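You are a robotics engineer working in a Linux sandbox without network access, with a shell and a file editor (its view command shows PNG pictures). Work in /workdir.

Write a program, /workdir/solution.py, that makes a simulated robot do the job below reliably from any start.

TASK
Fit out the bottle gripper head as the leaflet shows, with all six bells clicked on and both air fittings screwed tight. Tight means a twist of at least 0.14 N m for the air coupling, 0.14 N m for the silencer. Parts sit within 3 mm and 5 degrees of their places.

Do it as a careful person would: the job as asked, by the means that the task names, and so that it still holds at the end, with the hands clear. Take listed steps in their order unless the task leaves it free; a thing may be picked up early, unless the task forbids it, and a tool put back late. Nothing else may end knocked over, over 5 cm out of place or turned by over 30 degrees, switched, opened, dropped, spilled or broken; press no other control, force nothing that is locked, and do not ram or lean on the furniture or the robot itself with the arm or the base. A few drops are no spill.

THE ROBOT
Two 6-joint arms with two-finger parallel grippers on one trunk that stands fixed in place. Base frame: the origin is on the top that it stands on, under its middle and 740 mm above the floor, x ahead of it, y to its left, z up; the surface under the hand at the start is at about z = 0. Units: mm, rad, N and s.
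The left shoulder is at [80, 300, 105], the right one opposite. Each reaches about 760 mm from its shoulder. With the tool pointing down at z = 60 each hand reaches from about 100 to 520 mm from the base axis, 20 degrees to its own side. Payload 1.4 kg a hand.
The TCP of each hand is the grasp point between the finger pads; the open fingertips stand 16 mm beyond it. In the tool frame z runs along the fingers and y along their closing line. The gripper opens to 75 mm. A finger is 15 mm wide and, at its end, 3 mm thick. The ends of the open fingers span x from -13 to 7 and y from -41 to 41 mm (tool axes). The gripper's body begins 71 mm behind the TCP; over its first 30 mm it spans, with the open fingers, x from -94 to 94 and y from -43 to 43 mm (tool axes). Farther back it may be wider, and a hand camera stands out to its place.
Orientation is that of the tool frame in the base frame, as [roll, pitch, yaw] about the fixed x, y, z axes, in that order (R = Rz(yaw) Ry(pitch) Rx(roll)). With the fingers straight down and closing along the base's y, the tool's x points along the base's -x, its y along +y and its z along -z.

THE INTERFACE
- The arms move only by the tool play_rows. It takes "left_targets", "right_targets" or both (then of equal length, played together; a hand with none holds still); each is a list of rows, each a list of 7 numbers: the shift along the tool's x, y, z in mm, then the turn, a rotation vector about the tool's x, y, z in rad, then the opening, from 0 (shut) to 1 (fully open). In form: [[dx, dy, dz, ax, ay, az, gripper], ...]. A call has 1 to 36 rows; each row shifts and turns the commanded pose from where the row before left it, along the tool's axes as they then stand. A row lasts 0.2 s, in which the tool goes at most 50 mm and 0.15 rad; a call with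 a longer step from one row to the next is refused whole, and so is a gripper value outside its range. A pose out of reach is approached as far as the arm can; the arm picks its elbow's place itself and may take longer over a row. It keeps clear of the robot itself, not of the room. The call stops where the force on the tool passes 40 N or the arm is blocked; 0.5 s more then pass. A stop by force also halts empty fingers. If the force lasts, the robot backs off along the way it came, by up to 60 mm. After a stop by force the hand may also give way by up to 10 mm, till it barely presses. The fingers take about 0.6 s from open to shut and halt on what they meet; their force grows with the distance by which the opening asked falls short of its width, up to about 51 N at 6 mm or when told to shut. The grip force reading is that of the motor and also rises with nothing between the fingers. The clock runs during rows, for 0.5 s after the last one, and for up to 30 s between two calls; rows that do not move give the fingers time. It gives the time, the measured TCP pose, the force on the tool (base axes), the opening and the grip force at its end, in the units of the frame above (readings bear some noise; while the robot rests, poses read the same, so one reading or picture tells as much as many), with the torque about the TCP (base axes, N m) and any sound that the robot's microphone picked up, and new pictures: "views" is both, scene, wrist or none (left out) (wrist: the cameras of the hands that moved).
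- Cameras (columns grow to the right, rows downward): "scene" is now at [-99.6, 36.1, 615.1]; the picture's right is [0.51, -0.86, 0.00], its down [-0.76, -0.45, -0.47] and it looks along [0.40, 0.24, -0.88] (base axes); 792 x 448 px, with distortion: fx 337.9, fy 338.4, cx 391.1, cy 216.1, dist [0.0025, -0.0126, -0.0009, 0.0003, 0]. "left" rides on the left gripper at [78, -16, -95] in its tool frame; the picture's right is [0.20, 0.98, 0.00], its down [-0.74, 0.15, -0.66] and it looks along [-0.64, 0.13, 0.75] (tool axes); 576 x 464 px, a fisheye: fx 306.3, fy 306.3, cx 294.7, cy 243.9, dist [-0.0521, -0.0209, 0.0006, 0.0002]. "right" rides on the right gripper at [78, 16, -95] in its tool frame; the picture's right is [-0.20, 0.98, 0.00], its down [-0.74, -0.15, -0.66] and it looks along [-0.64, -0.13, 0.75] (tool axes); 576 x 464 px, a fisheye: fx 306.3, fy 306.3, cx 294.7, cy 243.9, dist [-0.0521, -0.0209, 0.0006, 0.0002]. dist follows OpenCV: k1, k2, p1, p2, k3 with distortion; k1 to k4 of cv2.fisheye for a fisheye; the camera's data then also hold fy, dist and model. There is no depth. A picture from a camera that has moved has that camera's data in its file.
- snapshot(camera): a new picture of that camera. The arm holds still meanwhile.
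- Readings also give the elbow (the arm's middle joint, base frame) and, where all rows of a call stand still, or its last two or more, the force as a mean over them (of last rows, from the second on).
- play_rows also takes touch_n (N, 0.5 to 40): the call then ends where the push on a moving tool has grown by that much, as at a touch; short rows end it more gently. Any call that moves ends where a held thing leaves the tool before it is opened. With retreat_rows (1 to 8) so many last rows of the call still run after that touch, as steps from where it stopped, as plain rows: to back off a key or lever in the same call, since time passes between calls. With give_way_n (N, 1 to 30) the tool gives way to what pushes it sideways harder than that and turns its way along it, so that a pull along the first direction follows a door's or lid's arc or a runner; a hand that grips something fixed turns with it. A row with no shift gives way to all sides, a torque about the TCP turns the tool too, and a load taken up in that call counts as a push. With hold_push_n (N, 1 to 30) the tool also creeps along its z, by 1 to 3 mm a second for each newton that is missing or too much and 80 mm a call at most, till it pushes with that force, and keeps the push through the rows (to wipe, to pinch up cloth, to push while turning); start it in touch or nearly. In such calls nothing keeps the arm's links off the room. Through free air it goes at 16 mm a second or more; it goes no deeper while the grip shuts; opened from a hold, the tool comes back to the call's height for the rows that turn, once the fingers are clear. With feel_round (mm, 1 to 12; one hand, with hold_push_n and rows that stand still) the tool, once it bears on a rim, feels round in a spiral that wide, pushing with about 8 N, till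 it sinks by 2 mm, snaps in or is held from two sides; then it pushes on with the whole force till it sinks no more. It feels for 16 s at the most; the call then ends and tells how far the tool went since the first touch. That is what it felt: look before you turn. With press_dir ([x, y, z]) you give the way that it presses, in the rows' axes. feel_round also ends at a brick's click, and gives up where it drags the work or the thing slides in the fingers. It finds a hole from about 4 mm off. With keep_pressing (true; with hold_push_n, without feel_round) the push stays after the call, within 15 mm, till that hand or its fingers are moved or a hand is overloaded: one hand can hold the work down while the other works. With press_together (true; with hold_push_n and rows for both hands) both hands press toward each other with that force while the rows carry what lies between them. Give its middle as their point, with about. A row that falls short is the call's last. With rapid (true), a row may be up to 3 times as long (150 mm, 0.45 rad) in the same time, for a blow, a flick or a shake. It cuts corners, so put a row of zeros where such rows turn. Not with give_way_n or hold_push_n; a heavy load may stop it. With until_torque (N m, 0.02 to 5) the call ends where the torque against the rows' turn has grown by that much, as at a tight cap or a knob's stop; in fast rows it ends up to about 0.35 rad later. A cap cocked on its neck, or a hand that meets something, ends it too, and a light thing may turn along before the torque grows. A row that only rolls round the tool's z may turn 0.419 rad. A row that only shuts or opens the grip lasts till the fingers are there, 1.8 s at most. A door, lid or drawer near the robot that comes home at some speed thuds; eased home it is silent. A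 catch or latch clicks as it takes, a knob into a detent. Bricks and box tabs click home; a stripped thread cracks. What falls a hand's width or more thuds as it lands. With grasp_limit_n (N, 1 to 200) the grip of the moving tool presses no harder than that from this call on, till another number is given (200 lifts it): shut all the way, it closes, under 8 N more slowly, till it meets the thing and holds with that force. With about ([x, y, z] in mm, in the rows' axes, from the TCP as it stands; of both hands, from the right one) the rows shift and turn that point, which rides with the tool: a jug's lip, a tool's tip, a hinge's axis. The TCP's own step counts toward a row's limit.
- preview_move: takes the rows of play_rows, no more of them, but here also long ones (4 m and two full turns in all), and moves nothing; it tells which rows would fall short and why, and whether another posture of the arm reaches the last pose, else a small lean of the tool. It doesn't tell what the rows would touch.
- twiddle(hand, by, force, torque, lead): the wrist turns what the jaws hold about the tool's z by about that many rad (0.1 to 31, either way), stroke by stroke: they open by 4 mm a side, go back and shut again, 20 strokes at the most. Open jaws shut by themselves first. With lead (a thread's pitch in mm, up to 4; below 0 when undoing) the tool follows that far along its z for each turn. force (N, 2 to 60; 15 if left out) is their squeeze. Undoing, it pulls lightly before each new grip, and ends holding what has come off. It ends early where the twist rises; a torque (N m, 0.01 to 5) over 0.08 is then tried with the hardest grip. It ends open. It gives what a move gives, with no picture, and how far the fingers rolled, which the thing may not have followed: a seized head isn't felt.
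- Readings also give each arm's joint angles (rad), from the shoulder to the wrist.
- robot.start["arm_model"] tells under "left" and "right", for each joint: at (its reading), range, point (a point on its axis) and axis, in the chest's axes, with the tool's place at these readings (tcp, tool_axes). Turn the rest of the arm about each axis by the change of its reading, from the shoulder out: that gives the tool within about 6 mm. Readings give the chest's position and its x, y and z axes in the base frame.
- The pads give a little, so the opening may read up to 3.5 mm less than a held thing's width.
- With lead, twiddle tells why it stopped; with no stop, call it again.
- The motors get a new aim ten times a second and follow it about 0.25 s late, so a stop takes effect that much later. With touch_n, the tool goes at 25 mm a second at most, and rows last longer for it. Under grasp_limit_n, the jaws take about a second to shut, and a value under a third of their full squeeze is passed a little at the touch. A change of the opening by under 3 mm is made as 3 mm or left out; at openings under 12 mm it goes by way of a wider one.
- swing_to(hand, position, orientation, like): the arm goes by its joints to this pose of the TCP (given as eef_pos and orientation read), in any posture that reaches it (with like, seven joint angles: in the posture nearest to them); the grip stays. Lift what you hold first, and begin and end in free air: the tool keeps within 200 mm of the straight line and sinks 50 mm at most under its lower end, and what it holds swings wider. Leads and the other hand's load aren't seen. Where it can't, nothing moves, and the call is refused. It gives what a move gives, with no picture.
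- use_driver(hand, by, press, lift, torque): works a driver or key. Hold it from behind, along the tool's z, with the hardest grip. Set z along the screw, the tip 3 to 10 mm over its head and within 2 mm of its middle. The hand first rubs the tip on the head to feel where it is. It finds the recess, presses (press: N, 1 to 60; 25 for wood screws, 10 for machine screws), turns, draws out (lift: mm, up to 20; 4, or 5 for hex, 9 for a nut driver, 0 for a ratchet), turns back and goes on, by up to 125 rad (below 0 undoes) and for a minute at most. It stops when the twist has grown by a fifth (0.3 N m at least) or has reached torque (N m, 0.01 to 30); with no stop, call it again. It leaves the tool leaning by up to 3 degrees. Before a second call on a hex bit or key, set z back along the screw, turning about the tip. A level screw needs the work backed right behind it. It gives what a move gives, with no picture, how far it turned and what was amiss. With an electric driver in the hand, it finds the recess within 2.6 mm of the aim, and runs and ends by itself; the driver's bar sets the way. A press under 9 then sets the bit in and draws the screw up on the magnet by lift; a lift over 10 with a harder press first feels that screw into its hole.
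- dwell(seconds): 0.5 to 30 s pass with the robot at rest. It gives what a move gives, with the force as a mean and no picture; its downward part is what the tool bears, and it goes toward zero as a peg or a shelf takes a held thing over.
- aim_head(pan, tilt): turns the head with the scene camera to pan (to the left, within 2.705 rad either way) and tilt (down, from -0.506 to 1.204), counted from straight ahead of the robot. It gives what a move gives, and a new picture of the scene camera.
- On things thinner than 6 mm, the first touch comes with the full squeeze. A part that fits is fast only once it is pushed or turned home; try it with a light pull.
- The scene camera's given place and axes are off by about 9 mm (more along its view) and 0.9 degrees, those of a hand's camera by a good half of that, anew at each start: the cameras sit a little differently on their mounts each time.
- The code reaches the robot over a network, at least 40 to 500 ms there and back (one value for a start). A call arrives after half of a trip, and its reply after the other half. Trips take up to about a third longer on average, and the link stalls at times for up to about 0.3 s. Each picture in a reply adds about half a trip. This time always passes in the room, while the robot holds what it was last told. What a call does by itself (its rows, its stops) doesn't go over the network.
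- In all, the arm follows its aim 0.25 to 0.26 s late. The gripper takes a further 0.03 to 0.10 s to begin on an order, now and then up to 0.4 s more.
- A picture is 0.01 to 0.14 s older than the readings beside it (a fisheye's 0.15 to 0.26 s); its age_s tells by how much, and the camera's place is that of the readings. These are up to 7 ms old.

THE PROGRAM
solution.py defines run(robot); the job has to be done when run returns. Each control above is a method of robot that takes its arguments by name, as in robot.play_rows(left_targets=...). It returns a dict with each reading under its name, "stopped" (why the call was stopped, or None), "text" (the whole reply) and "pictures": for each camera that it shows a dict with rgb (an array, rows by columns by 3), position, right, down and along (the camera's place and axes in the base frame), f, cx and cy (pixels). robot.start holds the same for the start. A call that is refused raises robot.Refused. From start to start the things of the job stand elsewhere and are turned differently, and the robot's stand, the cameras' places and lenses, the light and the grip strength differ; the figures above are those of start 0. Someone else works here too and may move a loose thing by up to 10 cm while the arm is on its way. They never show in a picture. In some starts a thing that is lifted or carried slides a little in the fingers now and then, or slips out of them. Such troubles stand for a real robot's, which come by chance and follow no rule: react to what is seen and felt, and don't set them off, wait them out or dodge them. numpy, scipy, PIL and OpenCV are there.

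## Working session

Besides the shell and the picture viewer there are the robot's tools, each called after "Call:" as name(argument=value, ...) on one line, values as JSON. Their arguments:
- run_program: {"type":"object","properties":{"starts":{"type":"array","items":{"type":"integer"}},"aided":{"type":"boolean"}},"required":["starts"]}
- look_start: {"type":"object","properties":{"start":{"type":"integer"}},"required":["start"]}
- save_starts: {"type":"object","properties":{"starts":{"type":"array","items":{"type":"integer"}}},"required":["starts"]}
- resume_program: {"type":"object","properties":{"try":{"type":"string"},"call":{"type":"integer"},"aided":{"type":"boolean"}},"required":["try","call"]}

Start 0 reads:
time: 0.0
left_eef_pos: [398.0, 297.4, 132.9]
left_orientation: [-3.138, 0.0, -3.136]
left_wrist_force: [-0.4, -0.2, 0.4]
left_torque: [-0.04, 0.0, 0.01]
left_width: 75.0
left_finger_force: 0.1
left_joint angles: [0.003, 0.435, 0.0, 1.262, 1.445, 1.567, 0.009]
left_elbow: [191.0, 299.2, 343.9]
right_eef_pos: [397.2, -298.0, 131.7]
right_orientation: [3.138, -0.003, 3.133]
right_wrist_force: [-0.4, -0.3, -1.4]
right_torque: [-0.03, 0.0, 0.01]
right_width: 75.0
right_finger_force: 0.1
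right_joint angles: [0.003, 0.435, 0.0, 1.269, 1.442, 1.567, 0.012]
right_elbow: [191.0, -299.7, 344.9]
chest position: [-0.1, 0.3, 105.0]
chest axes: [[1.0, 0.0, 0.0], [0.0, 1.0, 0.0], [0.0, 0.0, 1.0]]
head pan, tilt: [0.539, 1.082]
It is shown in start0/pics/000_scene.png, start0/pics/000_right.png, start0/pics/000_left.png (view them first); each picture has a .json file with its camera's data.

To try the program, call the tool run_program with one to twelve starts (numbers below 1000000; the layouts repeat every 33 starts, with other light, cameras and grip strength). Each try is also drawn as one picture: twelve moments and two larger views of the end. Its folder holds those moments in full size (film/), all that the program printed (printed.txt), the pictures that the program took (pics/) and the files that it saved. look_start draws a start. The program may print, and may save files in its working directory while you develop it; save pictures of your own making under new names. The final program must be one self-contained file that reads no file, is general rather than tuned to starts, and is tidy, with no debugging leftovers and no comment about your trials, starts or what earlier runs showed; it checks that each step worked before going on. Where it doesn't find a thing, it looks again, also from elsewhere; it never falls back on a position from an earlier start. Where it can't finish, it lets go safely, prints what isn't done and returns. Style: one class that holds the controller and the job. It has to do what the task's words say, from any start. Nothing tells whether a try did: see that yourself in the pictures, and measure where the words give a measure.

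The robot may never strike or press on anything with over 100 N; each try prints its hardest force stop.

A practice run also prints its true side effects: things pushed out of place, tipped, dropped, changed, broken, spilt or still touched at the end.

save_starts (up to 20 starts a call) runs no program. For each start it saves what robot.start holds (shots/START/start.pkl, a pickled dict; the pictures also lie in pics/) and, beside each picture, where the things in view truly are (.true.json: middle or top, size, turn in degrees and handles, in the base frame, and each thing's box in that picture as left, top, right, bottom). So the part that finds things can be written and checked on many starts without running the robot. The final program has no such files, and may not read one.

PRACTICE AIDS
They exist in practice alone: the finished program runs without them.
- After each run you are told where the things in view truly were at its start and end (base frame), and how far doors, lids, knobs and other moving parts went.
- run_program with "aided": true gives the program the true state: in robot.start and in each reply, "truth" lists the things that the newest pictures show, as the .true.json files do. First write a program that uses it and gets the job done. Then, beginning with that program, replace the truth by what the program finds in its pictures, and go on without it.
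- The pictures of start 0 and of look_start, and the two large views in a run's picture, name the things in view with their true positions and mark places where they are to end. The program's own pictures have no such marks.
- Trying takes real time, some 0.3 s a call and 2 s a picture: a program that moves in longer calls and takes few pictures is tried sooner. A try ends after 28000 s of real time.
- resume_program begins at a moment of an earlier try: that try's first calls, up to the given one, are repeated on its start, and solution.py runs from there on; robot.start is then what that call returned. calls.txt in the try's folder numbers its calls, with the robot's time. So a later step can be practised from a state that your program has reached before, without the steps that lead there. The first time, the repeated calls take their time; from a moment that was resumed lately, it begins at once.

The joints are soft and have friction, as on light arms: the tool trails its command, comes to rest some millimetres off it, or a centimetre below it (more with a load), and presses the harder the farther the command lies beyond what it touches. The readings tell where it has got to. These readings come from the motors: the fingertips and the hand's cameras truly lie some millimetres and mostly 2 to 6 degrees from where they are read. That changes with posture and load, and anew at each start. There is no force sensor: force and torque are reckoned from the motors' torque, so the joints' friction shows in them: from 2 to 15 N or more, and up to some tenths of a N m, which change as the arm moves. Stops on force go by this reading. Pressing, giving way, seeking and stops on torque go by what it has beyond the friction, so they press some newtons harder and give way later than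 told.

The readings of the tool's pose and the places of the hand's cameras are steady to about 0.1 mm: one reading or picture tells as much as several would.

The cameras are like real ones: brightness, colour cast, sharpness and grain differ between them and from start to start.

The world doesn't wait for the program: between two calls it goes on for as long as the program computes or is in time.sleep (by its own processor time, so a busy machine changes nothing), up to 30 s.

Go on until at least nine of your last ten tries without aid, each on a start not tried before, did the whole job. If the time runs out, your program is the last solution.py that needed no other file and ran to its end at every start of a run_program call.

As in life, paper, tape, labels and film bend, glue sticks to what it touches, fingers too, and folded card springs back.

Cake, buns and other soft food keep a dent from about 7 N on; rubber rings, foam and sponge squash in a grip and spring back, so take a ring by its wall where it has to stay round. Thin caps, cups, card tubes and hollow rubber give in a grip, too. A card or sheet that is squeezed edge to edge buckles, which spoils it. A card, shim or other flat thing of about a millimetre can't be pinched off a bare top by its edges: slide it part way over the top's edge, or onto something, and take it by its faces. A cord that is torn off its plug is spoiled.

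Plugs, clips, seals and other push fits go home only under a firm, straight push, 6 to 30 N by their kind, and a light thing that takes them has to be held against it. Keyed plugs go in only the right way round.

```bash
cd /workdir; ls -laR . | head -50; cat start0/pics/*.json; nproc; free -g; python3 -c "import cv2, scipy, numpy; print(cv2.__version__, scipy.__version__, numpy.__version__)"
```

```text
.:
total 16
drwxr-xr-x  4 agent agent 4096 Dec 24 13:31 .
drwxr-xr-x 22 root  root  4096 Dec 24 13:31 ..
drwxr-xr-x  2 agent agent 4096 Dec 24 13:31 pics
drwxr-xr-x  3 agent agent 4096 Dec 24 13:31 start0

./pics:
total 8
drwxr-xr-x 2 agent agent 4096 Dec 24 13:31 .
drwxr-xr-x 4 agent agent 4096 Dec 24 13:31 ..

./start0:
total 12
drwxr-xr-x 3 agent agent 4096 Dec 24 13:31 .
drwxr-xr-x 4 agent agent 4096 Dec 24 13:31 ..
drwxr-xr-x 2 agent agent 4096 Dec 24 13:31 pics

./start0/pics:
total 1116
drwxr-xr-x 2 agent agent   4096 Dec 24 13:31 .
drwxr-xr-x 3 agent agent   4096 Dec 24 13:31 ..
-rw-r--r-- 1 agent agent    272 Jan  1  1970 000_left.json
-rw-r--r-- 1 agent agent 358357 Jan  1  1970 000_left.png
-rw-r--r-- 1 agent agent    274 Jan  1  1970 000_right.json
-rw-r--r-- 1 agent agent 308942 Jan  1  1970 000_right.png
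-rw-r--r-- 1 agent agent    273 Jan  1  1970 000_scene.json
-rw-r--r-- 1 agent agent 450434 Jan  1  1970 000_scene.png
{"position": [319.7, 281.1, 229.0], "right": [-0.2072, 0.9783, -0.0023], "down": [0.7373, 0.1576, 0.657], "along": [0.6431, 0.1344, -0.7539], "f": 306.3, "cx": 294.7, "cy": 243.9, "fy": 306.3, "dist": [-0.0521, -0.0209, 0.0006, 0.0002], "model": "fisheye", "age_s": 0.213}{"position": [319.9, -281.1, 226.7], "right": [0.2116, 0.9773, 0.0054], "down": [0.7382, -0.1635, 0.6545], "along": [0.6405, -0.1345, -0.7561], "f": 306.3, "cx": 294.7, "cy": 243.9, "fy": 306.3, "dist": [-0.0521, -0.0209, 0.0006, 0.0002], "model": "fisheye", "age_s": 0.187}{"position": [-99.6, 36.1, 615.1], "right": [0.5129, -0.8584, 0.0], "down": [-0.7576, -0.4527, -0.4701], "along": [0.4036, 0.2412, -0.8826], "f": 337.9, "cx": 391.1, "cy": 216.1, "fy": 338.4, "dist": [0.0025, -0.0126, -0.0009, 0.0003, 0], "model": "radial", "age_s": 0.029}2
               total        used        free      shared  buff/cache   available
Mem:               3           0           3           0           0           3
Swap:              0           0           0
4.12.0 1.16.1 2.3.5
```

View /workdir/start0/pics/000_scene.png

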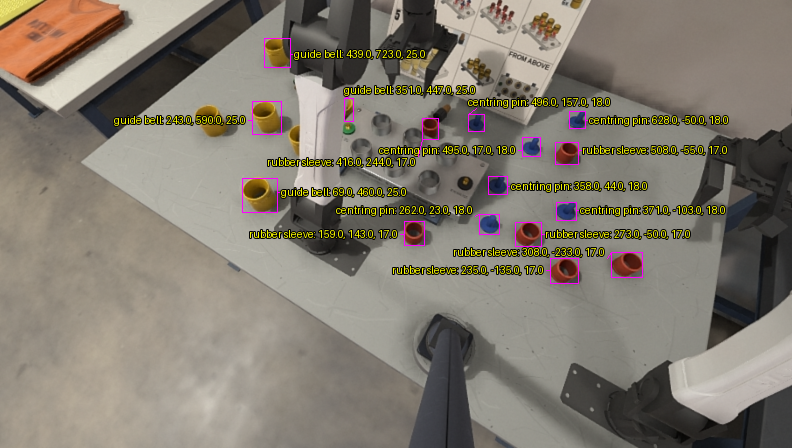

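View /workdir/start0/pics/000_right.png

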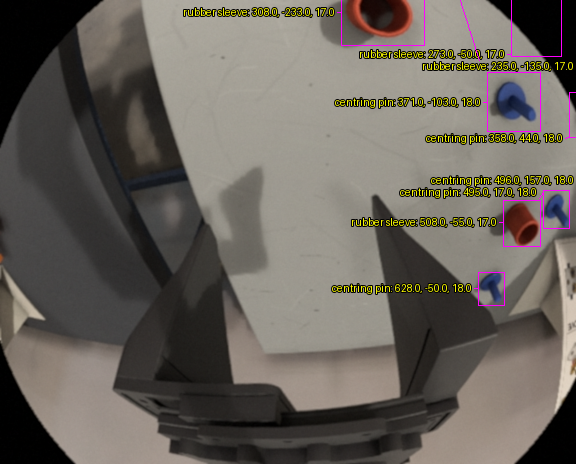

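View /workdir/start0/pics/000_left.png

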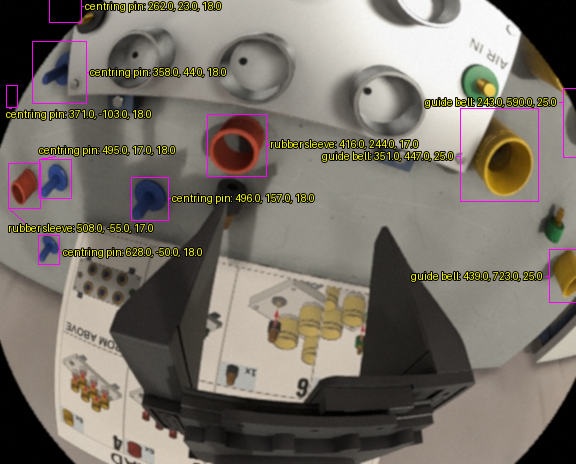

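Call:
save_starts(starts=[0,1,2,3,4,5,6,7,8,9,10,11,12,13,14,15,16,17,18,19])

```text
shots/0: start.pkl, pics/000_scene.true.json, pics/000_right.true.json, pics/000_left.true.json
shots/1: start.pkl, pics/000_scene.true.json, pics/000_right.true.json, pics/000_left.true.json
shots/2: start.pkl, pics/000_scene.true.json, pics/000_right.true.json, pics/000_left.true.json
shots/3: start.pkl, pics/000_scene.true.json, pics/000_right.true.json, pics/000_left.true.json
shots/4: start.pkl, pics/000_scene.true.json, pics/000_right.true.json, pics/000_left.true.json
shots/5: start.pkl, pics/000_scene.true.json, pics/000_right.true.json, pics/000_left.true.json
shots/6: start.pkl, pics/000_scene.true.json, pics/000_right.true.json, pics/000_left.true.json
shots/7: start.pkl, pics/000_scene.true.json, pics/000_right.true.json, pics/000_left.true.json
shots/8: start.pkl, pics/000_scene.true.json, pics/000_right.true.json, pics/000_left.true.json
shots/9: start.pkl, pics/000_scene.true.json, pics/000_right.true.json, pics/000_left.true.json
shots/10: start.pkl, pics/000_scene.true.json, pics/000_right.true.json, pics/000_left.true.json
shots/11: start.pkl, pics/000_scene.true.json, pics/000_right.true.json, pics/000_left.true.json
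shots/12: start.pkl, pics/000_scene.true.json, pics/000_right.true.json, pics/000_left.true.json
shots/13: start.pkl, pics/000_scene.true.json, pics/000_right.true.json, pics/000_left.true.json
shots/14: start.pkl, pics/000_scene.true.json, pics/000_right.true.json, pics/000_left.true.json
shots/15: start.pkl, pics/000_scene.true.json, pics/000_right.true.json, pics/000_left.true.json
shots/16: start.pkl, pics/000_scene.true.json, pics/000_right.true.json, pics/000_left.true.json
shots/17: start.pkl, pics/000_scene.true.json, pics/000_right.true.json, pics/000_left.true.json
shots/18: start.pkl, pics/000_scene.true.json, pics/000_right.true.json, pics/000_left.true.json
shots/19: start.pkl, pics/000_scene.true.json, pics/000_right.true.json, pics/000_left.true.json
```

Call:
look_start(start=1)

```text
time: 0.0
left_eef_pos: [399.1, 297.5, 131.8]
left_orientation: [-3.138, 0.005, -3.136]
left_wrist_force: [-0.3, -0.9, 0.0]
left_torque: [0.03, 0.03, 0.01]
left_width: 74.9
left_finger_force: 0.1
left_joint angles: [0.003, 0.435, 0.0, 1.265, 1.436, 1.567, 0.009]
left_elbow: [191.0, 298.9, 344.1]
right_eef_pos: [158.5, -539.7, 131.2]
right_orientation: [-3.133, -0.004, 3.137]
right_wrist_force: [-0.4, -0.4, 0.1]
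right_torque: [-0.01, 0.01, -0.01]
right_width: 74.9
right_finger_force: 0.0
right_joint angles: [-1.03, 0.021, 0.0, 1.78, 1.335, 1.578, -1.025]
right_elbow: [73.1, -322.0, 369.0]
chest position: [0.0, 0.0, 104.9]
chest axes: [[1.0, 0.0, 0.0], [0.0, 1.0, 0.0], [0.0, 0.0, 1.0]]
head pan, tilt: [-0.398, 1.031]
pictures: runs/002_start1/pics/000_scene.png, runs/002_start1/pics/000_right.png, runs/002_start1/pics/000_left.png
```

```bash
cd /workdir; ls -R shots/0 runs; cat shots/0/pics/000_scene.true.json; echo; python3 -c "
import pickle
s=pickle.load(open('shots/0/start.pkl','rb'))
for k,v in s.items():
    if k=='pictures':
        for c,p in v.items(): print(c,{a:(b.shape if a=='rgb' else b) for a,b in p.items()})
    else: print(k,':',v)
"
```

```text
runs:
002_start1

runs/002_start1:
pics

runs/002_start1/pics:
000_left.json
000_left.png
000_right.json
000_right.png
000_scene.json
000_scene.png

shots/0:
pics
start.pkl

shots/0/pics:
000_left.json
000_left.png
000_left.true.json
000_right.json
000_right.png
000_right.true.json
000_scene.json
000_scene.png
000_scene.true.json
{"time_s": 0.0, "things": [{"name": "centring pin", "centre": [262.0, 23.0, 18.0], "size": [38.0, 38.0, 36.0], "yaw": -83.0, "tilt": 0, "foot_top_z": [0.0, 36.0], "box": [479, 214, 499, 234]}, {"name": "rubber sleeve", "centre": [273.0, -50.0, 17.0], "size": [38.0, 38.0, 34.0], "yaw": 67.0, "tilt": 0, "foot_top_z": [0.0, 34.0], "box": [515, 222, 541, 246]}, {"name": "centring pin", "centre": [495.0, 17.0, 18.0], "size": [38.0, 38.0, 36.0], "yaw": -34.0, "tilt": 0, "foot_top_z": [0.0, 36.0], "box": [522, 137, 540, 156]}, {"name": "rubber sleeve", "centre": [159.0, 143.0, 17.0], "size": [38.0, 38.0, 34.0], "yaw": 38.0, "tilt": 0, "foot_top_z": [0.0, 34.0], "box": [404, 221, 424, 245]}, {"name": "centring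 pin", "centre": [371.0, -103.0, 18.0], "size": [38.0, 38.0, 36.0], "yaw": 16.0, "tilt": 0, "foot_top_z": [0.0, 36.0], "box": [556, 202, 576, 220]}, {"name": "rubber sleeve", "centre": [235.0, -135.0, 17.0], "size": [38.0, 38.0, 34.0], "yaw": -9.0, "tilt": 0, "foot_top_z": [0.0, 34.0], "box": [550, 258, 578, 283]}, {"name": "centring pin", "centre": [496.0, 157.0, 18.0], "size": [38.0, 38.0, 36.0], "yaw": -106.0, "tilt": 0, "foot_top_z": [0.0, 36.0], "box": [468, 114, 484, 131]}, {"name": "rubber sleeve", "centre": [416.0, 244.0, 17.0], "size": [38.0, 38.0, 34.0], "yaw": 14.0, "tilt": 0, "foot_top_z": [0.0, 34.0], "box": [422, 118, 438, 139]}, {"name": "centring pin", "centre": [358.0, 44.0, 18.0], "size": [38.0, 38.0, 36.0], "yaw": 161.0, "tilt": 0, "foot_top_z": [0.0, 36.0], "box": [488, 176, 507, 194]}, {"name": "rubber sleeve", "centre": [508.0, -55.0, 17.0], "size": [38.0, 38.0, 34.0], "yaw": 129.0, "tilt": 0, "foot_top_z": [0.0, 34.0], "box": [555, 142, 578, 164]}, {"name": "centring pin", "centre": [628.0, -50.0, 18.0], "size": [38.0, 38.0, 36.0], "yaw": 151.0, "tilt": 0, "foot_top_z": [0.0, 36.0], "box": [569, 111, 585, 128]}, {"name": "rubber sleeve", "centre": [308.0, -233.0, 17.0], "size": [38.0, 38.0, 34.0], "yaw": 124.0, "tilt": 0, "foot_top_z": [0.0, 34.0], "box": [611, 252, 642, 277]}, {"name": "guide bell", "centre": [69.0, 460.0, 25.0], "size": [54.0, 54.0, 50.0], "yaw": 95.0, "tilt": 0, "foot_top_z": [0.0, 50.0], "box": [242, 178, 277, 212]}, {"name": "guide bell", "centre": [439.0, 723.0, 25.0], "size": [54.0, 54.0, 50.0], "yaw": 56.0, "tilt": 0, "foot_top_z": [0.0, 50.0], "box": [264, 38, 290, 67]}, {"name": "guide bell", "centre": [243.0, 590.0, 25.0], "size": [54.0, 54.0, 50.0], "yaw": 74.0, "tilt": 0, "foot_top_z": [0.0, 50.0], "box": [252, 101, 281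, 134]}, {"name": "guide bell", "centre": [351.0, 447.0, 25.0], "size": [54.0, 54.0, 50.0], "yaw": 139.0, "tilt": 0, "foot_top_z": [0.0, 50.0], "box": [344, 98, 353, 121]}]}
stopped : None
text : time: 0.0
left_eef_pos: [398.0, 297.4, 132.9]
left_orientation: [-3.138, 0.0, -3.136]
left_wrist_force: [-0.4, -0.2, 0.4]
left_torque: [-0.04, 0.0, 0.01]
left_width: 75.0
left_finger_force: 0.1
left_joint angles: [0.003, 0.435, 0.0, 1.262, 1.445, 1.567, 0.009]
left_elbow: [191.0, 299.2, 343.9]
right_eef_pos: [397.2, -298.0, 131.7]
right_orientation: [3.138, -0.003, 3.133]
right_wrist_force: [-0.4, -0.3, -1.4]
right_torque: [-0.03, 0.0, 0.01]
right_width: 75.0
right_finger_force: 0.1
right_joint angles: [0.003, 0.435, 0.0, 1.269, 1.442, 1.567, 0.012]
right_elbow: [191.0, -299.7, 344.9]
chest position: [-0.1, 0.3, 105.0]
chest axes: [[1.0, 0.0, 0.0], [0.0, 1.0, 0.0], [0.0, 0.0, 1.0]]
head pan, tilt: [0.539, 1.082]
time : 0.0
left_eef_pos : [398.0, 297.4, 132.9]
left_orientation : [-3.138, 0.0, -3.136]
left_wrist_force : [-0.4, -0.2, 0.4]
left_torque : [-0.04, 0.0, 0.01]
left_width : 75.0
left_finger_force : 0.1
left_joint angles : [0.003, 0.435, 0.0, 1.262, 1.445, 1.567, 0.009]
left_elbow : [191.0, 299.2, 343.9]
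right_eef_pos : [397.2, -298.0, 131.7]
right_orientation : [3.138, -0.003, 3.133]
right_wrist_force : [-0.4, -0.3, -1.4]
right_torque : [-0.03, 0.0, 0.01]
right_width : 75.0
right_finger_force : 0.1
right_joint angles : [0.003, 0.435, 0.0, 1.269, 1.442, 1.567, 0.012]
right_elbow : [191.0, -299.7, 344.9]
chest position : [-0.1, 0.3, 105.0]
chest axes : [[1.0, 0.0, 0.0], [0.0, 1.0, 0.0], [0.0, 0.0, 1.0]]
head pan, tilt : [0.539, 1.082]
scene {'position': array([-99.6,  36.1, 615.1]), 'right': array([ 0.5129, -0.8584,  0.    ]), 'down': array([-0.7576, -0.4527, -0.4701]), 'along': array([ 0.4036,  0.2412, -0.8826]), 'f': 337.9, 'cx': 391.1, 'cy': 216.1, 'fy': 338.4, 'dist': array([ 0.0025, -0.0126, -0.0009,  0.0003,  0.    ]), 'model': 'radial', 'age_s': 0.029, 'rgb': (448, 792, 3)}
right {'position': array([ 319.9, -281.1,  226.7]), 'right': array([0.2116, 0.9773, 0.0054]), 'down': array([ 0.7382, -0.1635,  0.6545]), 'along': array([ 0.6405, -0.1345, -0.7561]), 'f': 306.3, 'cx': 294.7, 'cy': 243.9, 'fy': 306.3, 'dist': array([-0.0521, -0.0209,  0.0006,  0.0002]), 'model': 'fisheye', 'age_s': 0.187, 'rgb': (464, 576, 3)}
left {'position': array([319.7, 281.1, 229. ]), 'right': array([-0.2072,  0.9783, -0.0023]), 'down': array([0.7373, 0.1576, 0.657 ]), 'along': array([ 0.6431,  0.1344, -0.7539]), 'f': 306.3, 'cx': 294.7, 'cy': 243.9, 'fy': 306.3, 'dist': array([-0.0521, -0.0209,  0.0006,  0.0002]), 'model': 'fisheye', 'age_s': 0.213, 'rgb': (464, 576, 3)}
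arm_model : {'left': {'at': [0.00419, 0.43529, 0.0, 1.26117, 1.44496, 1.56678, 0.0089], 'range': [[-2.58309, 3.01942], [-1.53589, 2.05949], [0.0, 0.0], [0.03491, 3.05433], [-1.53589, 1.53589], [0.03491, 3.10669], [-2.05949, 2.05949]], 'point': [[60.0, 300.0, -40.9], [80.0, 299.9, 0.0], [80.0, 299.9, 0.0], [191.3, 299.4, 239.4], [441.9, 298.4, 268.2], [481.4, 298.2, 194.2], [441.9, 298.3, 158.9]], 'axis': [[0.0, 0.0, -1.0], [0.0042, 1.0, 0.0], [0.0, 0.0, 0.0], [0.0042, 1.0, 0.0], [0.0042, 1.0, 0.0], [1.0, -0.0042, 0.0002], [-0.0002, 0.004, 1.0]], 'slides': [False, False, False, False, False, False, False], 'tcp': [398.0, 297.5, 27.9], 'tool_axes': [[-1.0, -0.0048, -0.0002], [-0.0048, 1.0, -0.004], [0.0002, -0.004, -1.0]]}, 'right': {'at': [0.00314, 0.43424, 0.0, 1.26816, 1.44182, 1.56696, 0.01152], 'range': [[-2.58309, 3.01942], [-1.53589, 2.05949], [0.0, 0.0], [0.03491, 3.05433], [-1.53589, 1.53589], [0.03491, 3.10669], [-2.05949, 2.05949]], 'point': [[60.0, -300.0, -40.9], [80.0, -299.9, 0.0], [80.0, -299.9, 0.0], [191.1, -299.6, 239.5], [441.8, -298.8, 266.9], [481.1, -298.7, 192.8], [441.6, -298.7, 157.6]], 'axis': [[0.0, 0.0, 1.0], [-0.0031, 1.0, 0.0], [0.0, 0.0, 0.0], [-0.0031, 1.0, 0.0], [-0.0031, 1.0, 0.0], [-1.0, -0.0031, 0.0026], [-0.0026, 0.0038, -1.0]], 'slides': [False, False, False, False, False, False, False], 'tcp': [397.2, -297.8, 26.7], 'tool_axes': [[-1.0, 0.0085, 0.0027], [0.0085, 1.0, 0.0038], [-0.0026, 0.0038, -1.0]]}}
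```

View /workdir/runs/002_start1/pics/000_scene.png

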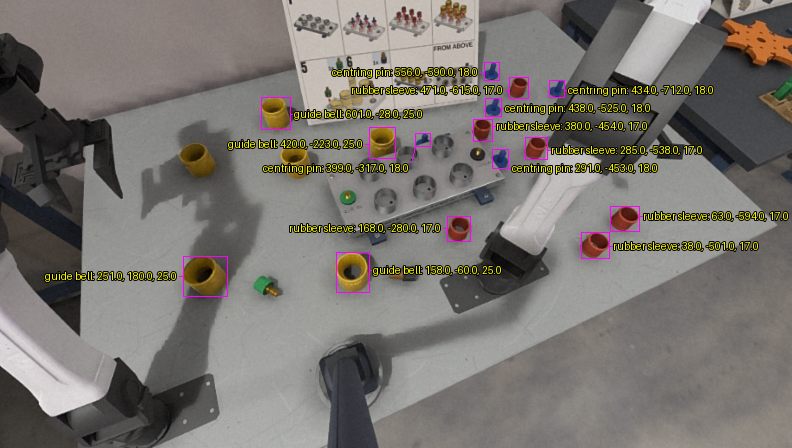

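```bash
cd /workdir; mkdir -p v; cat > dump.py <<'E'
import pickle, cv2, numpy as np, json, glob
ims=[]
for i in range(20):
    s=pickle.load(open(f'shots/{i}/start.pkl','rb'))
    im=s['pictures']['scene']['rgb'][:,:,::-1].copy()
    cv2.putText(im,str(i),(10,30),0,1,(0,0,255),2)
    ims.append(im)
    print(i,s['left_eef_pos'],s['right_eef_pos'],s['head pan, tilt'])
for k in range(0,20,6):
    g=ims[k:k+6]
    while len(g)<6: g.append(g[0]*0)
    cv2.imwrite(f'v/sheet{k//6}.png',np.vstack([np.hstack(g[j:j+2]) for j in (0,2,4)]))
names=set()
for f in glob.glob('shots/*/pics/*.true.json'):
    for t in json.load(open(f))['things']:
        names.add((t['name'],tuple(t.get('size',[])),tuple(sorted(t.keys()))))
for n in names: print(n)
E
python3 dump.py
```

```text
0 [398.0, 297.4, 132.9] [397.2, -298.0, 131.7] [0.539, 1.082]
1 [399.1, 297.5, 131.8] [158.5, -539.7, 131.2] [-0.398, 1.031]
2 [158.4, 539.2, 132.3] [398.8, -297.6, 131.1] [0.41, 1.042]
3 [396.8, 297.4, 132.9] [399.2, -297.7, 130.8] [-0.042, 1.023]
4 [398.0, 297.5, 137.9] [399.1, -297.7, 131.0] [0.056, 0.97]
5 [398.2, 297.3, 133.1] [399.3, -297.3, 131.1] [-0.033, 0.934]
6 [397.4, 297.3, 132.8] [399.2, -297.8, 131.1] [0.166, 0.983]
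7 [305.6, 297.6, 147.7] [399.7, -297.4, 131.0] [-0.284, 1.093]
8 [212.7, 514.0, 132.3] [398.9, -297.5, 131.0] [0.417, 0.951]
9 [399.0, 297.2, 123.6] [158.3, -539.7, 123.4] [-0.265, 1.056]
10 [398.1, 297.3, 123.6] [398.9, -297.3, 120.5] [-0.079, 0.869]
11 [398.9, 297.4, 131.9] [397.9, -297.2, 130.8] [-0.052, 0.953]
12 [397.2, 297.7, 132.0] [398.5, -297.1, 131.0] [-0.258, 1.03]
13 [399.5, 297.1, 114.1] [399.2, -297.3, 131.0] [-0.379, 1.108]
14 [399.0, 297.3, 127.4] [397.5, -297.6, 131.1] [0.176, 0.986]
15 [397.0, 297.4, 133.1] [398.3, -297.7, 131.0] [0.302, 0.935]
16 [398.7, 297.3, 132.0] [398.8, -297.5, 131.0] [0.175, 1.105]
17 [398.5, 297.0, 129.1] [398.0, -297.3, 131.0] [0.367, 1.012]
18 [398.4, 297.4, 135.6] [398.3, -297.4, 131.0] [-0.316, 0.983]
19 [399.5, 297.9, 117.6] [399.7, -297.8, 130.3] [0.559, 0.848]
('guide bell', (54.0, 54.0, 50.0), ('centre', 'foot_top_z', 'name', 'size', 'tilt', 'yaw'))
('rubber sleeve', (38.0, 38.0, 34.0), ('box', 'centre', 'foot_top_z', 'name', 'size', 'tilt', 'yaw'))
('rubber sleeve', (38.0, 38.0, 34.0), ('centre', 'foot_top_z', 'name', 'size', 'tilt', 'yaw'))
('centring pin', (38.0, 38.0, 36.0), ('box', 'centre', 'foot_top_z', 'name', 'size', 'tilt', 'yaw'))
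('guide bell', (54.0, 54.0, 50.0), ('box', 'centre', 'foot_top_z', 'name', 'size', 'tilt', 'yaw'))
('centring pin', (38.0, 38.0, 36.0), ('centre', 'foot_top_z', 'name', 'size', 'tilt', 'yaw'))
```

View /workdir/v/sheet0.png

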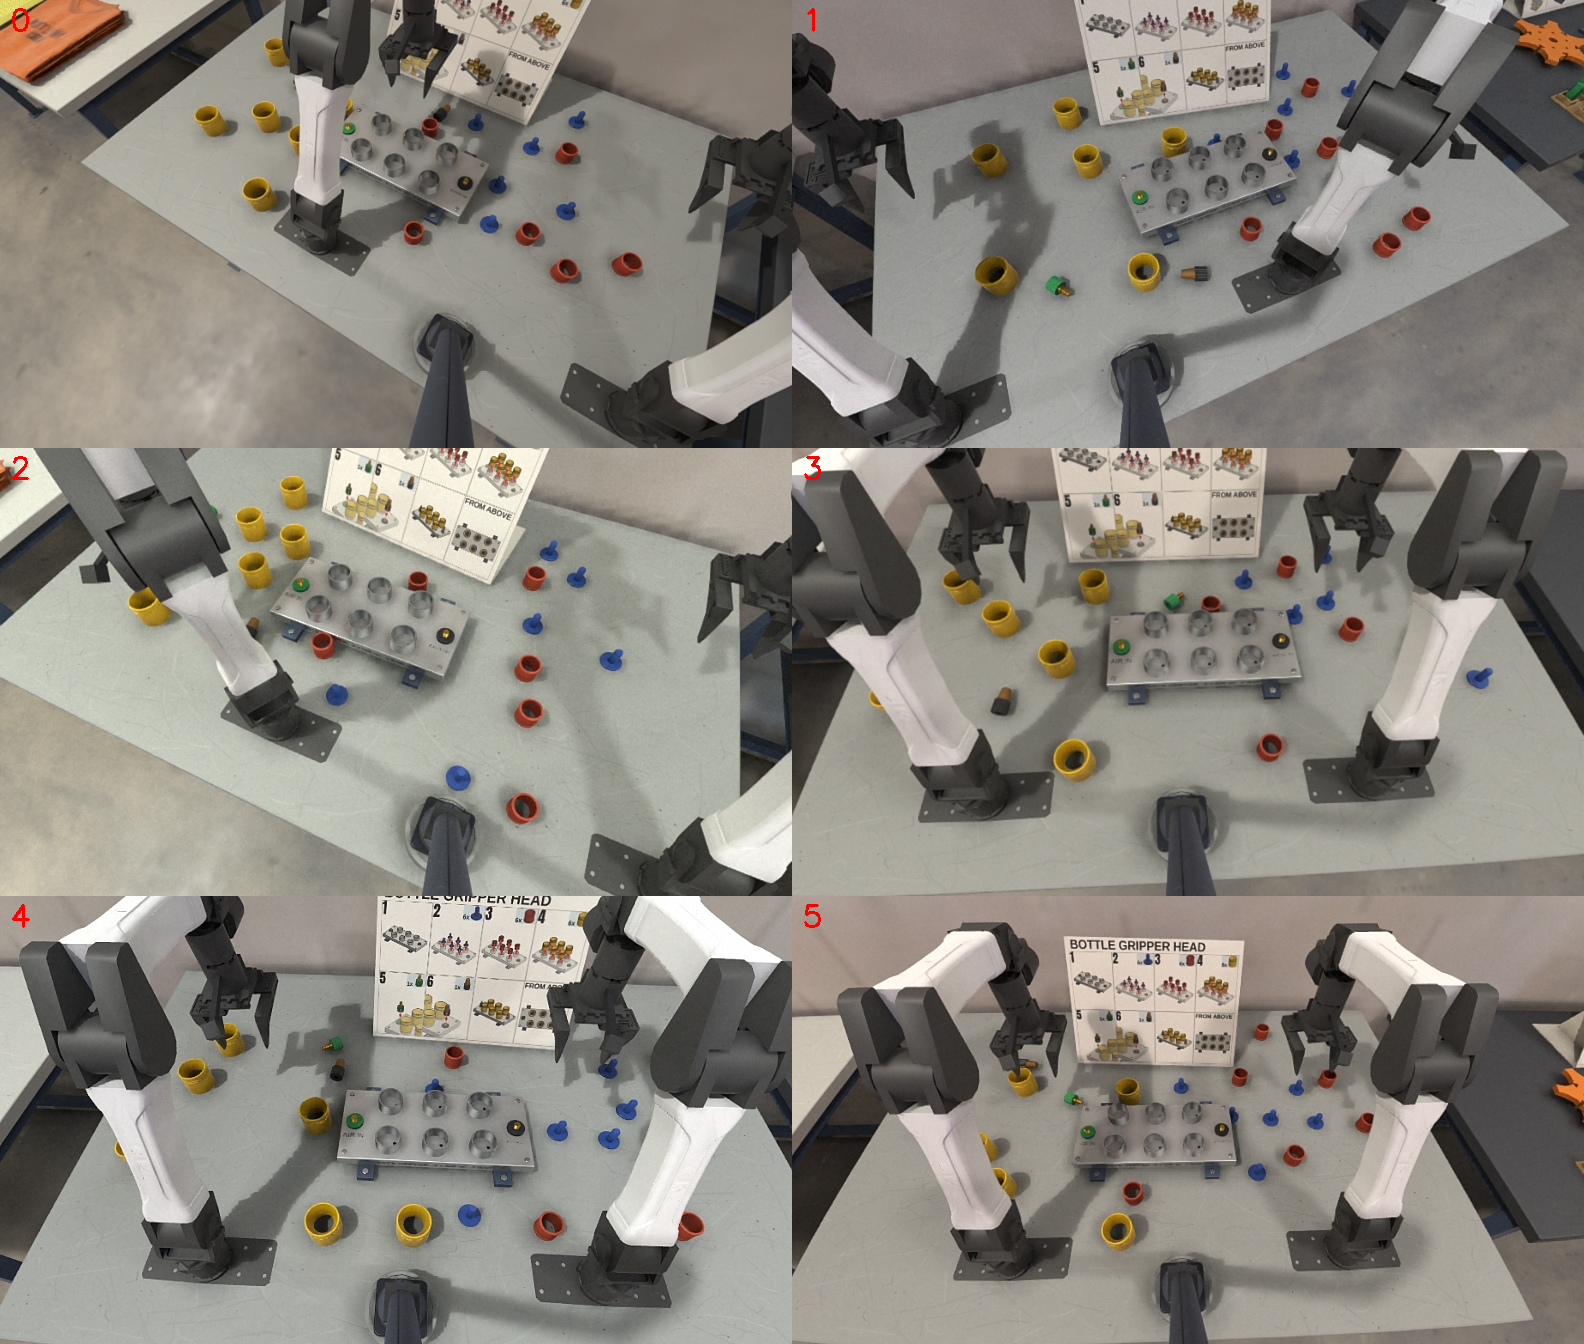

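View /workdir/v/sheet1.png

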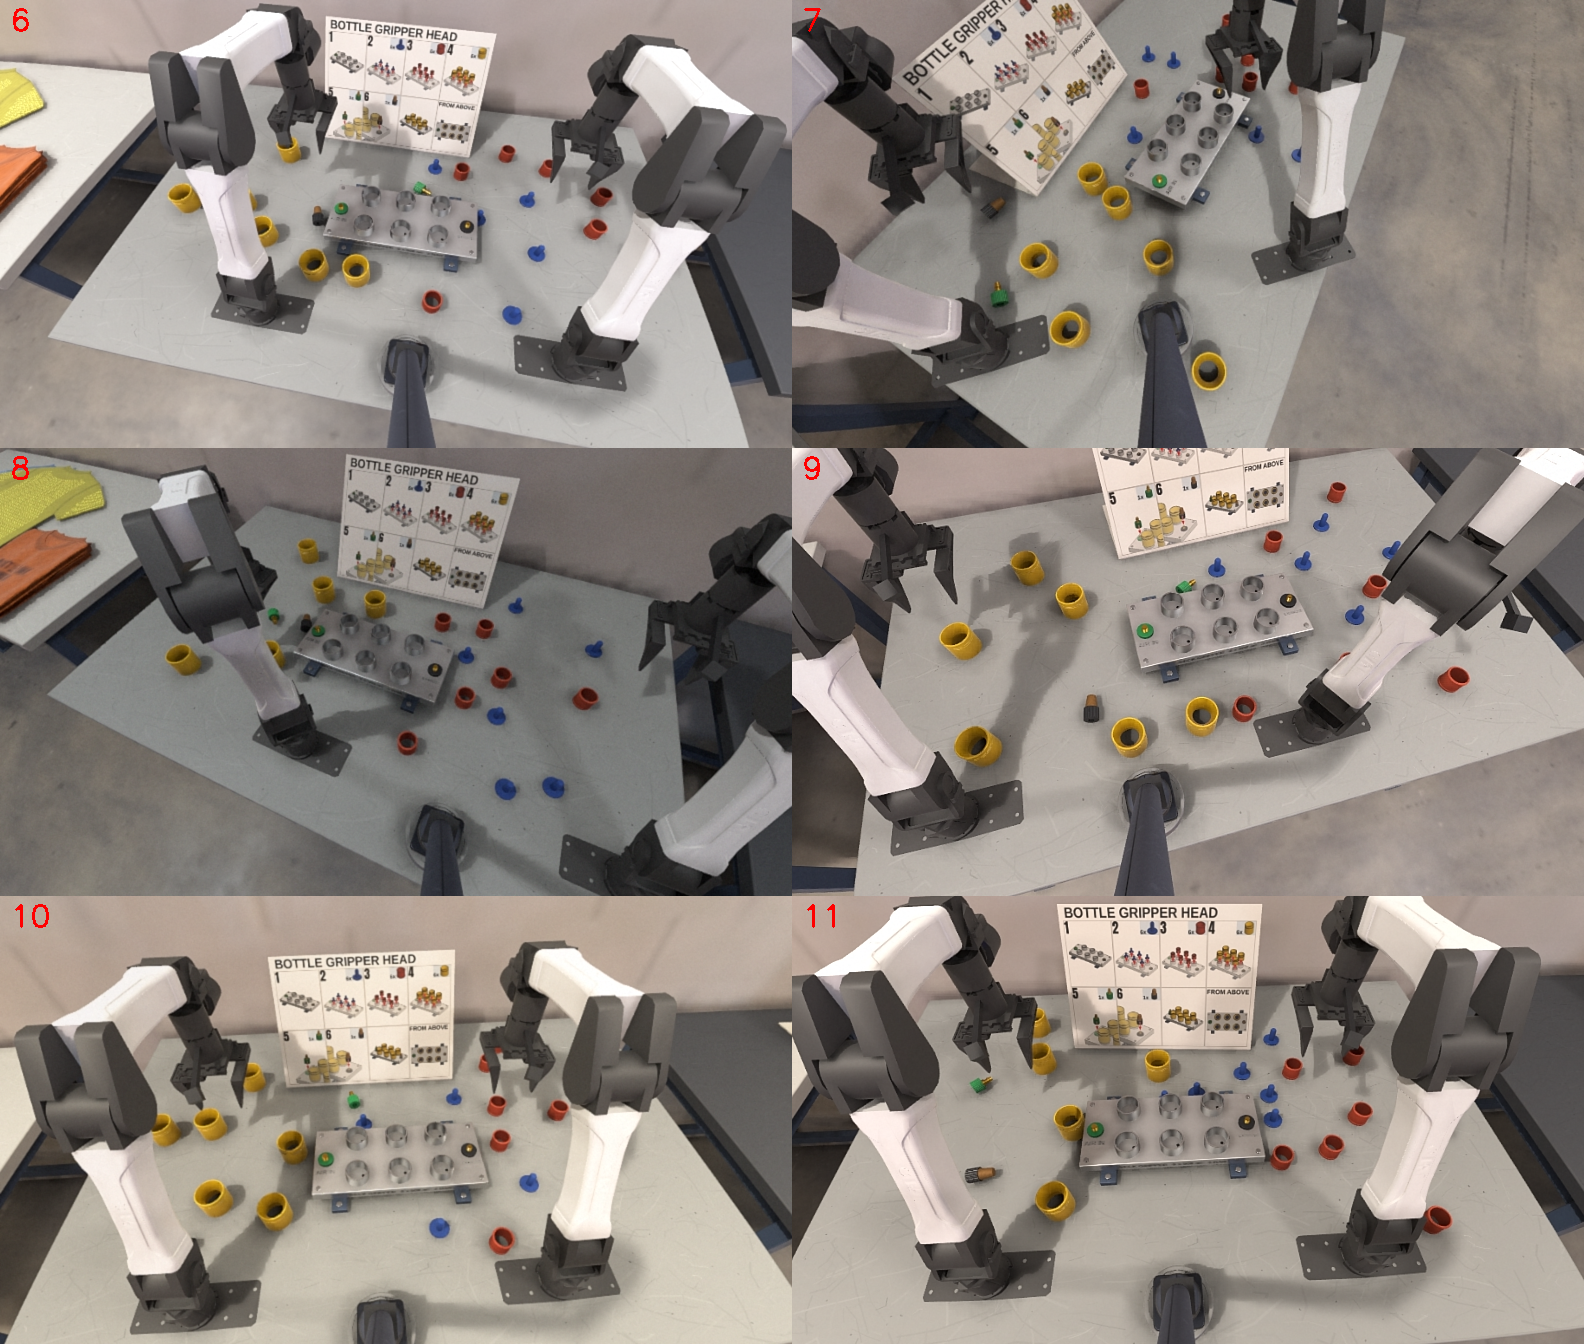

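View /workdir/v/sheet2.png

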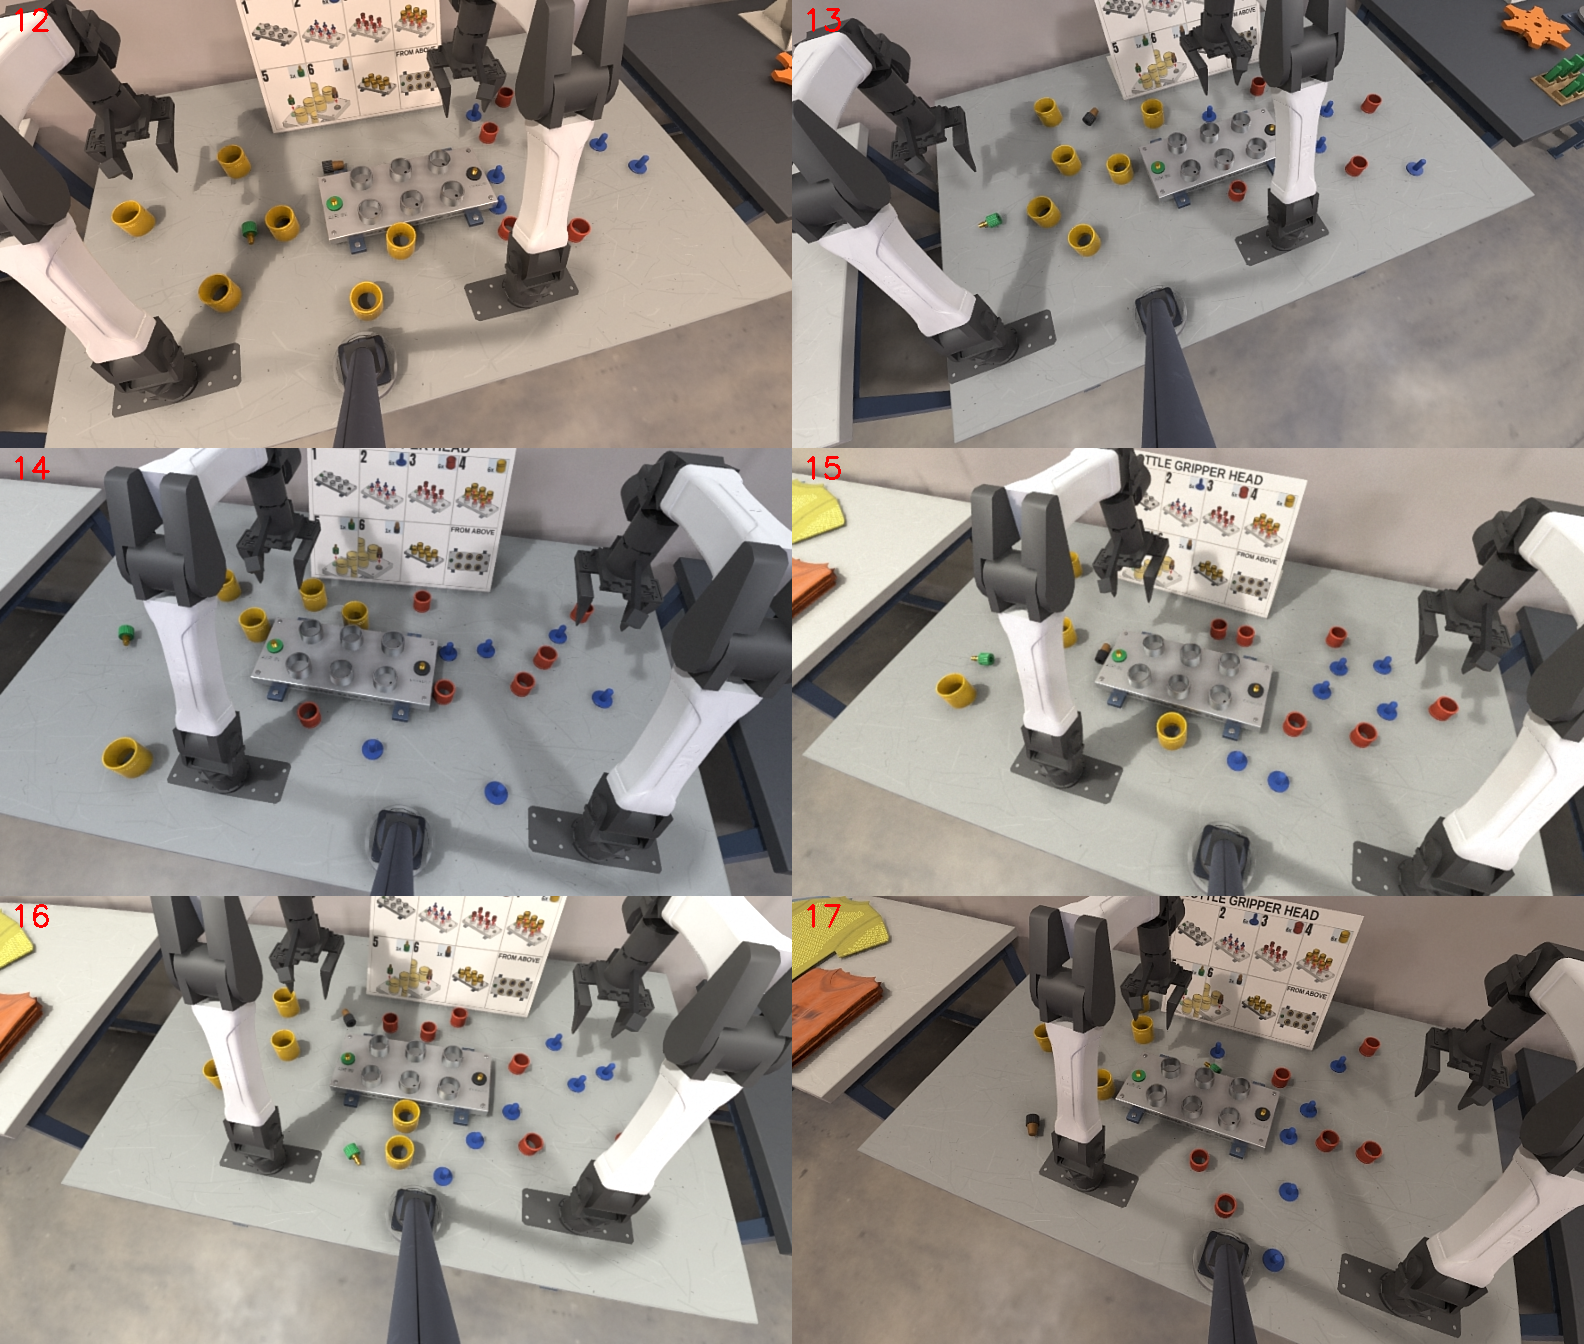

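Call:
save_starts(starts=[20,21,22,23,24,25,26,27,28,29,30,31,32])

```text
shots/20: start.pkl, pics/000_scene.true.json, pics/000_right.true.json, pics/000_left.true.json
shots/21: start.pkl, pics/000_scene.true.json, pics/000_right.true.json, pics/000_left.true.json
shots/22: start.pkl, pics/000_scene.true.json, pics/000_right.true.json, pics/000_left.true.json
shots/23: start.pkl, pics/000_scene.true.json, pics/000_right.true.json, pics/000_left.true.json
shots/24: start.pkl, pics/000_scene.true.json, pics/000_right.true.json, pics/000_left.true.json
shots/25: start.pkl, pics/000_scene.true.json, pics/000_right.true.json, pics/000_left.true.json
shots/26: start.pkl, pics/000_scene.true.json, pics/000_right.true.json, pics/000_left.true.json
shots/27: start.pkl, pics/000_scene.true.json, pics/000_right.true.json, pics/000_left.true.json
shots/28: start.pkl, pics/000_scene.true.json, pics/000_right.true.json, pics/000_left.true.json
shots/29: start.pkl, pics/000_scene.true.json, pics/000_right.true.json, pics/000_left.true.json
shots/30: start.pkl, pics/000_scene.true.json, pics/000_right.true.json, pics/000_left.true.json
shots/31: start.pkl, pics/000_scene.true.json, pics/000_right.true.json, pics/000_left.true.json
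shots/32: start.pkl, pics/000_scene.true.json, pics/000_right.true.json, pics/000_left.true.json
```

```bash
cd /workdir; cat > dump.py <<'E'
import pickle, cv2, numpy as np, json, glob
ims=[]
for i in range(18,33):
    s=pickle.load(open(f'shots/{i}/start.pkl','rb'))
    im=s['pictures']['scene']['rgb'][:,:,::-1].copy()
    cv2.putText(im,str(i),(10,30),0,1,(0,0,255),2)
    ims.append(cv2.resize(im,(594,336),interpolation=cv2.INTER_AREA))
    print(i,s['left_eef_pos'],s['right_eef_pos'],s['head pan, tilt'])
cv2.imwrite('v/sheet3.png',np.vstack([np.hstack(ims[j:j+3]) for j in range(0,15,3)]))
im=np.full((900,1200,3),255,np.uint8)
def P(x,y): return (int(600-y*0.6),int(700-x*0.6))
for i in range(33):
    for f in glob.glob(f'shots/{i}/pics/*.true.json'):
        for t in json.load(open(f))['things']:
            c={'guide bell':(0,180,220),'rubber sleeve':(0,0,220),'centring pin':(220,60,0)}.get(t['name'],(0,0,0))
            cv2.circle(im,P(*t['centre'][:2]),4,c,-1)
for y in (300,-300):
    for r in (100,200,300,400,500,600,700): cv2.circle(im,P(60,y),int(r*.6),(200,200,200),1)
cv2.circle(im,P(0,0),30,(0,0,0),1)
cv2.imwrite('v/dist.png',im)
E
python3 dump.py
```

```text
18 [398.4, 297.4, 135.6] [398.3, -297.4, 131.0] [-0.316, 0.983]
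19 [399.5, 297.9, 117.6] [399.7, -297.8, 130.3] [0.559, 0.848]
20 [398.5, 297.6, 132.0] [158.1, -539.7, 131.1] [-0.37, 0.923]
21 [307.6, 297.7, 131.4] [209.5, -516.1, 131.0] [0.03, 1.161]
22 [238.7, 461.7, 120.9] [398.1, -297.7, 131.0] [-0.141, 1.147]
23 [397.0, 296.9, 132.4] [399.2, -297.8, 131.0] [0.047, 1.105]
24 [397.2, 297.3, 135.2] [397.1, -297.5, 132.1] [-0.396, 0.965]
25 [399.3, 297.0, 125.1] [398.9, -297.4, 131.2] [0.483, 1.061]
26 [396.8, 297.6, 132.2] [398.7, -297.6, 131.1] [0.394, 1.114]
27 [397.8, 297.9, 132.2] [193.6, -524.1, 131.0] [-0.168, 1.031]
28 [399.7, 297.2, 116.1] [398.6, -297.4, 130.9] [0.312, 0.951]
29 [398.7, 297.1, 131.7] [397.6, -297.1, 131.3] [-0.428, 1.108]
30 [398.6, 297.1, 133.3] [399.0, -297.8, 131.0] [-0.017, 1.012]
31 [399.2, 297.6, 132.3] [397.3, -297.3, 131.4] [-0.426, 1.075]
32 [399.0, 297.1, 131.7] [398.1, -297.9, 131.0] [-0.117, 1.037]
```

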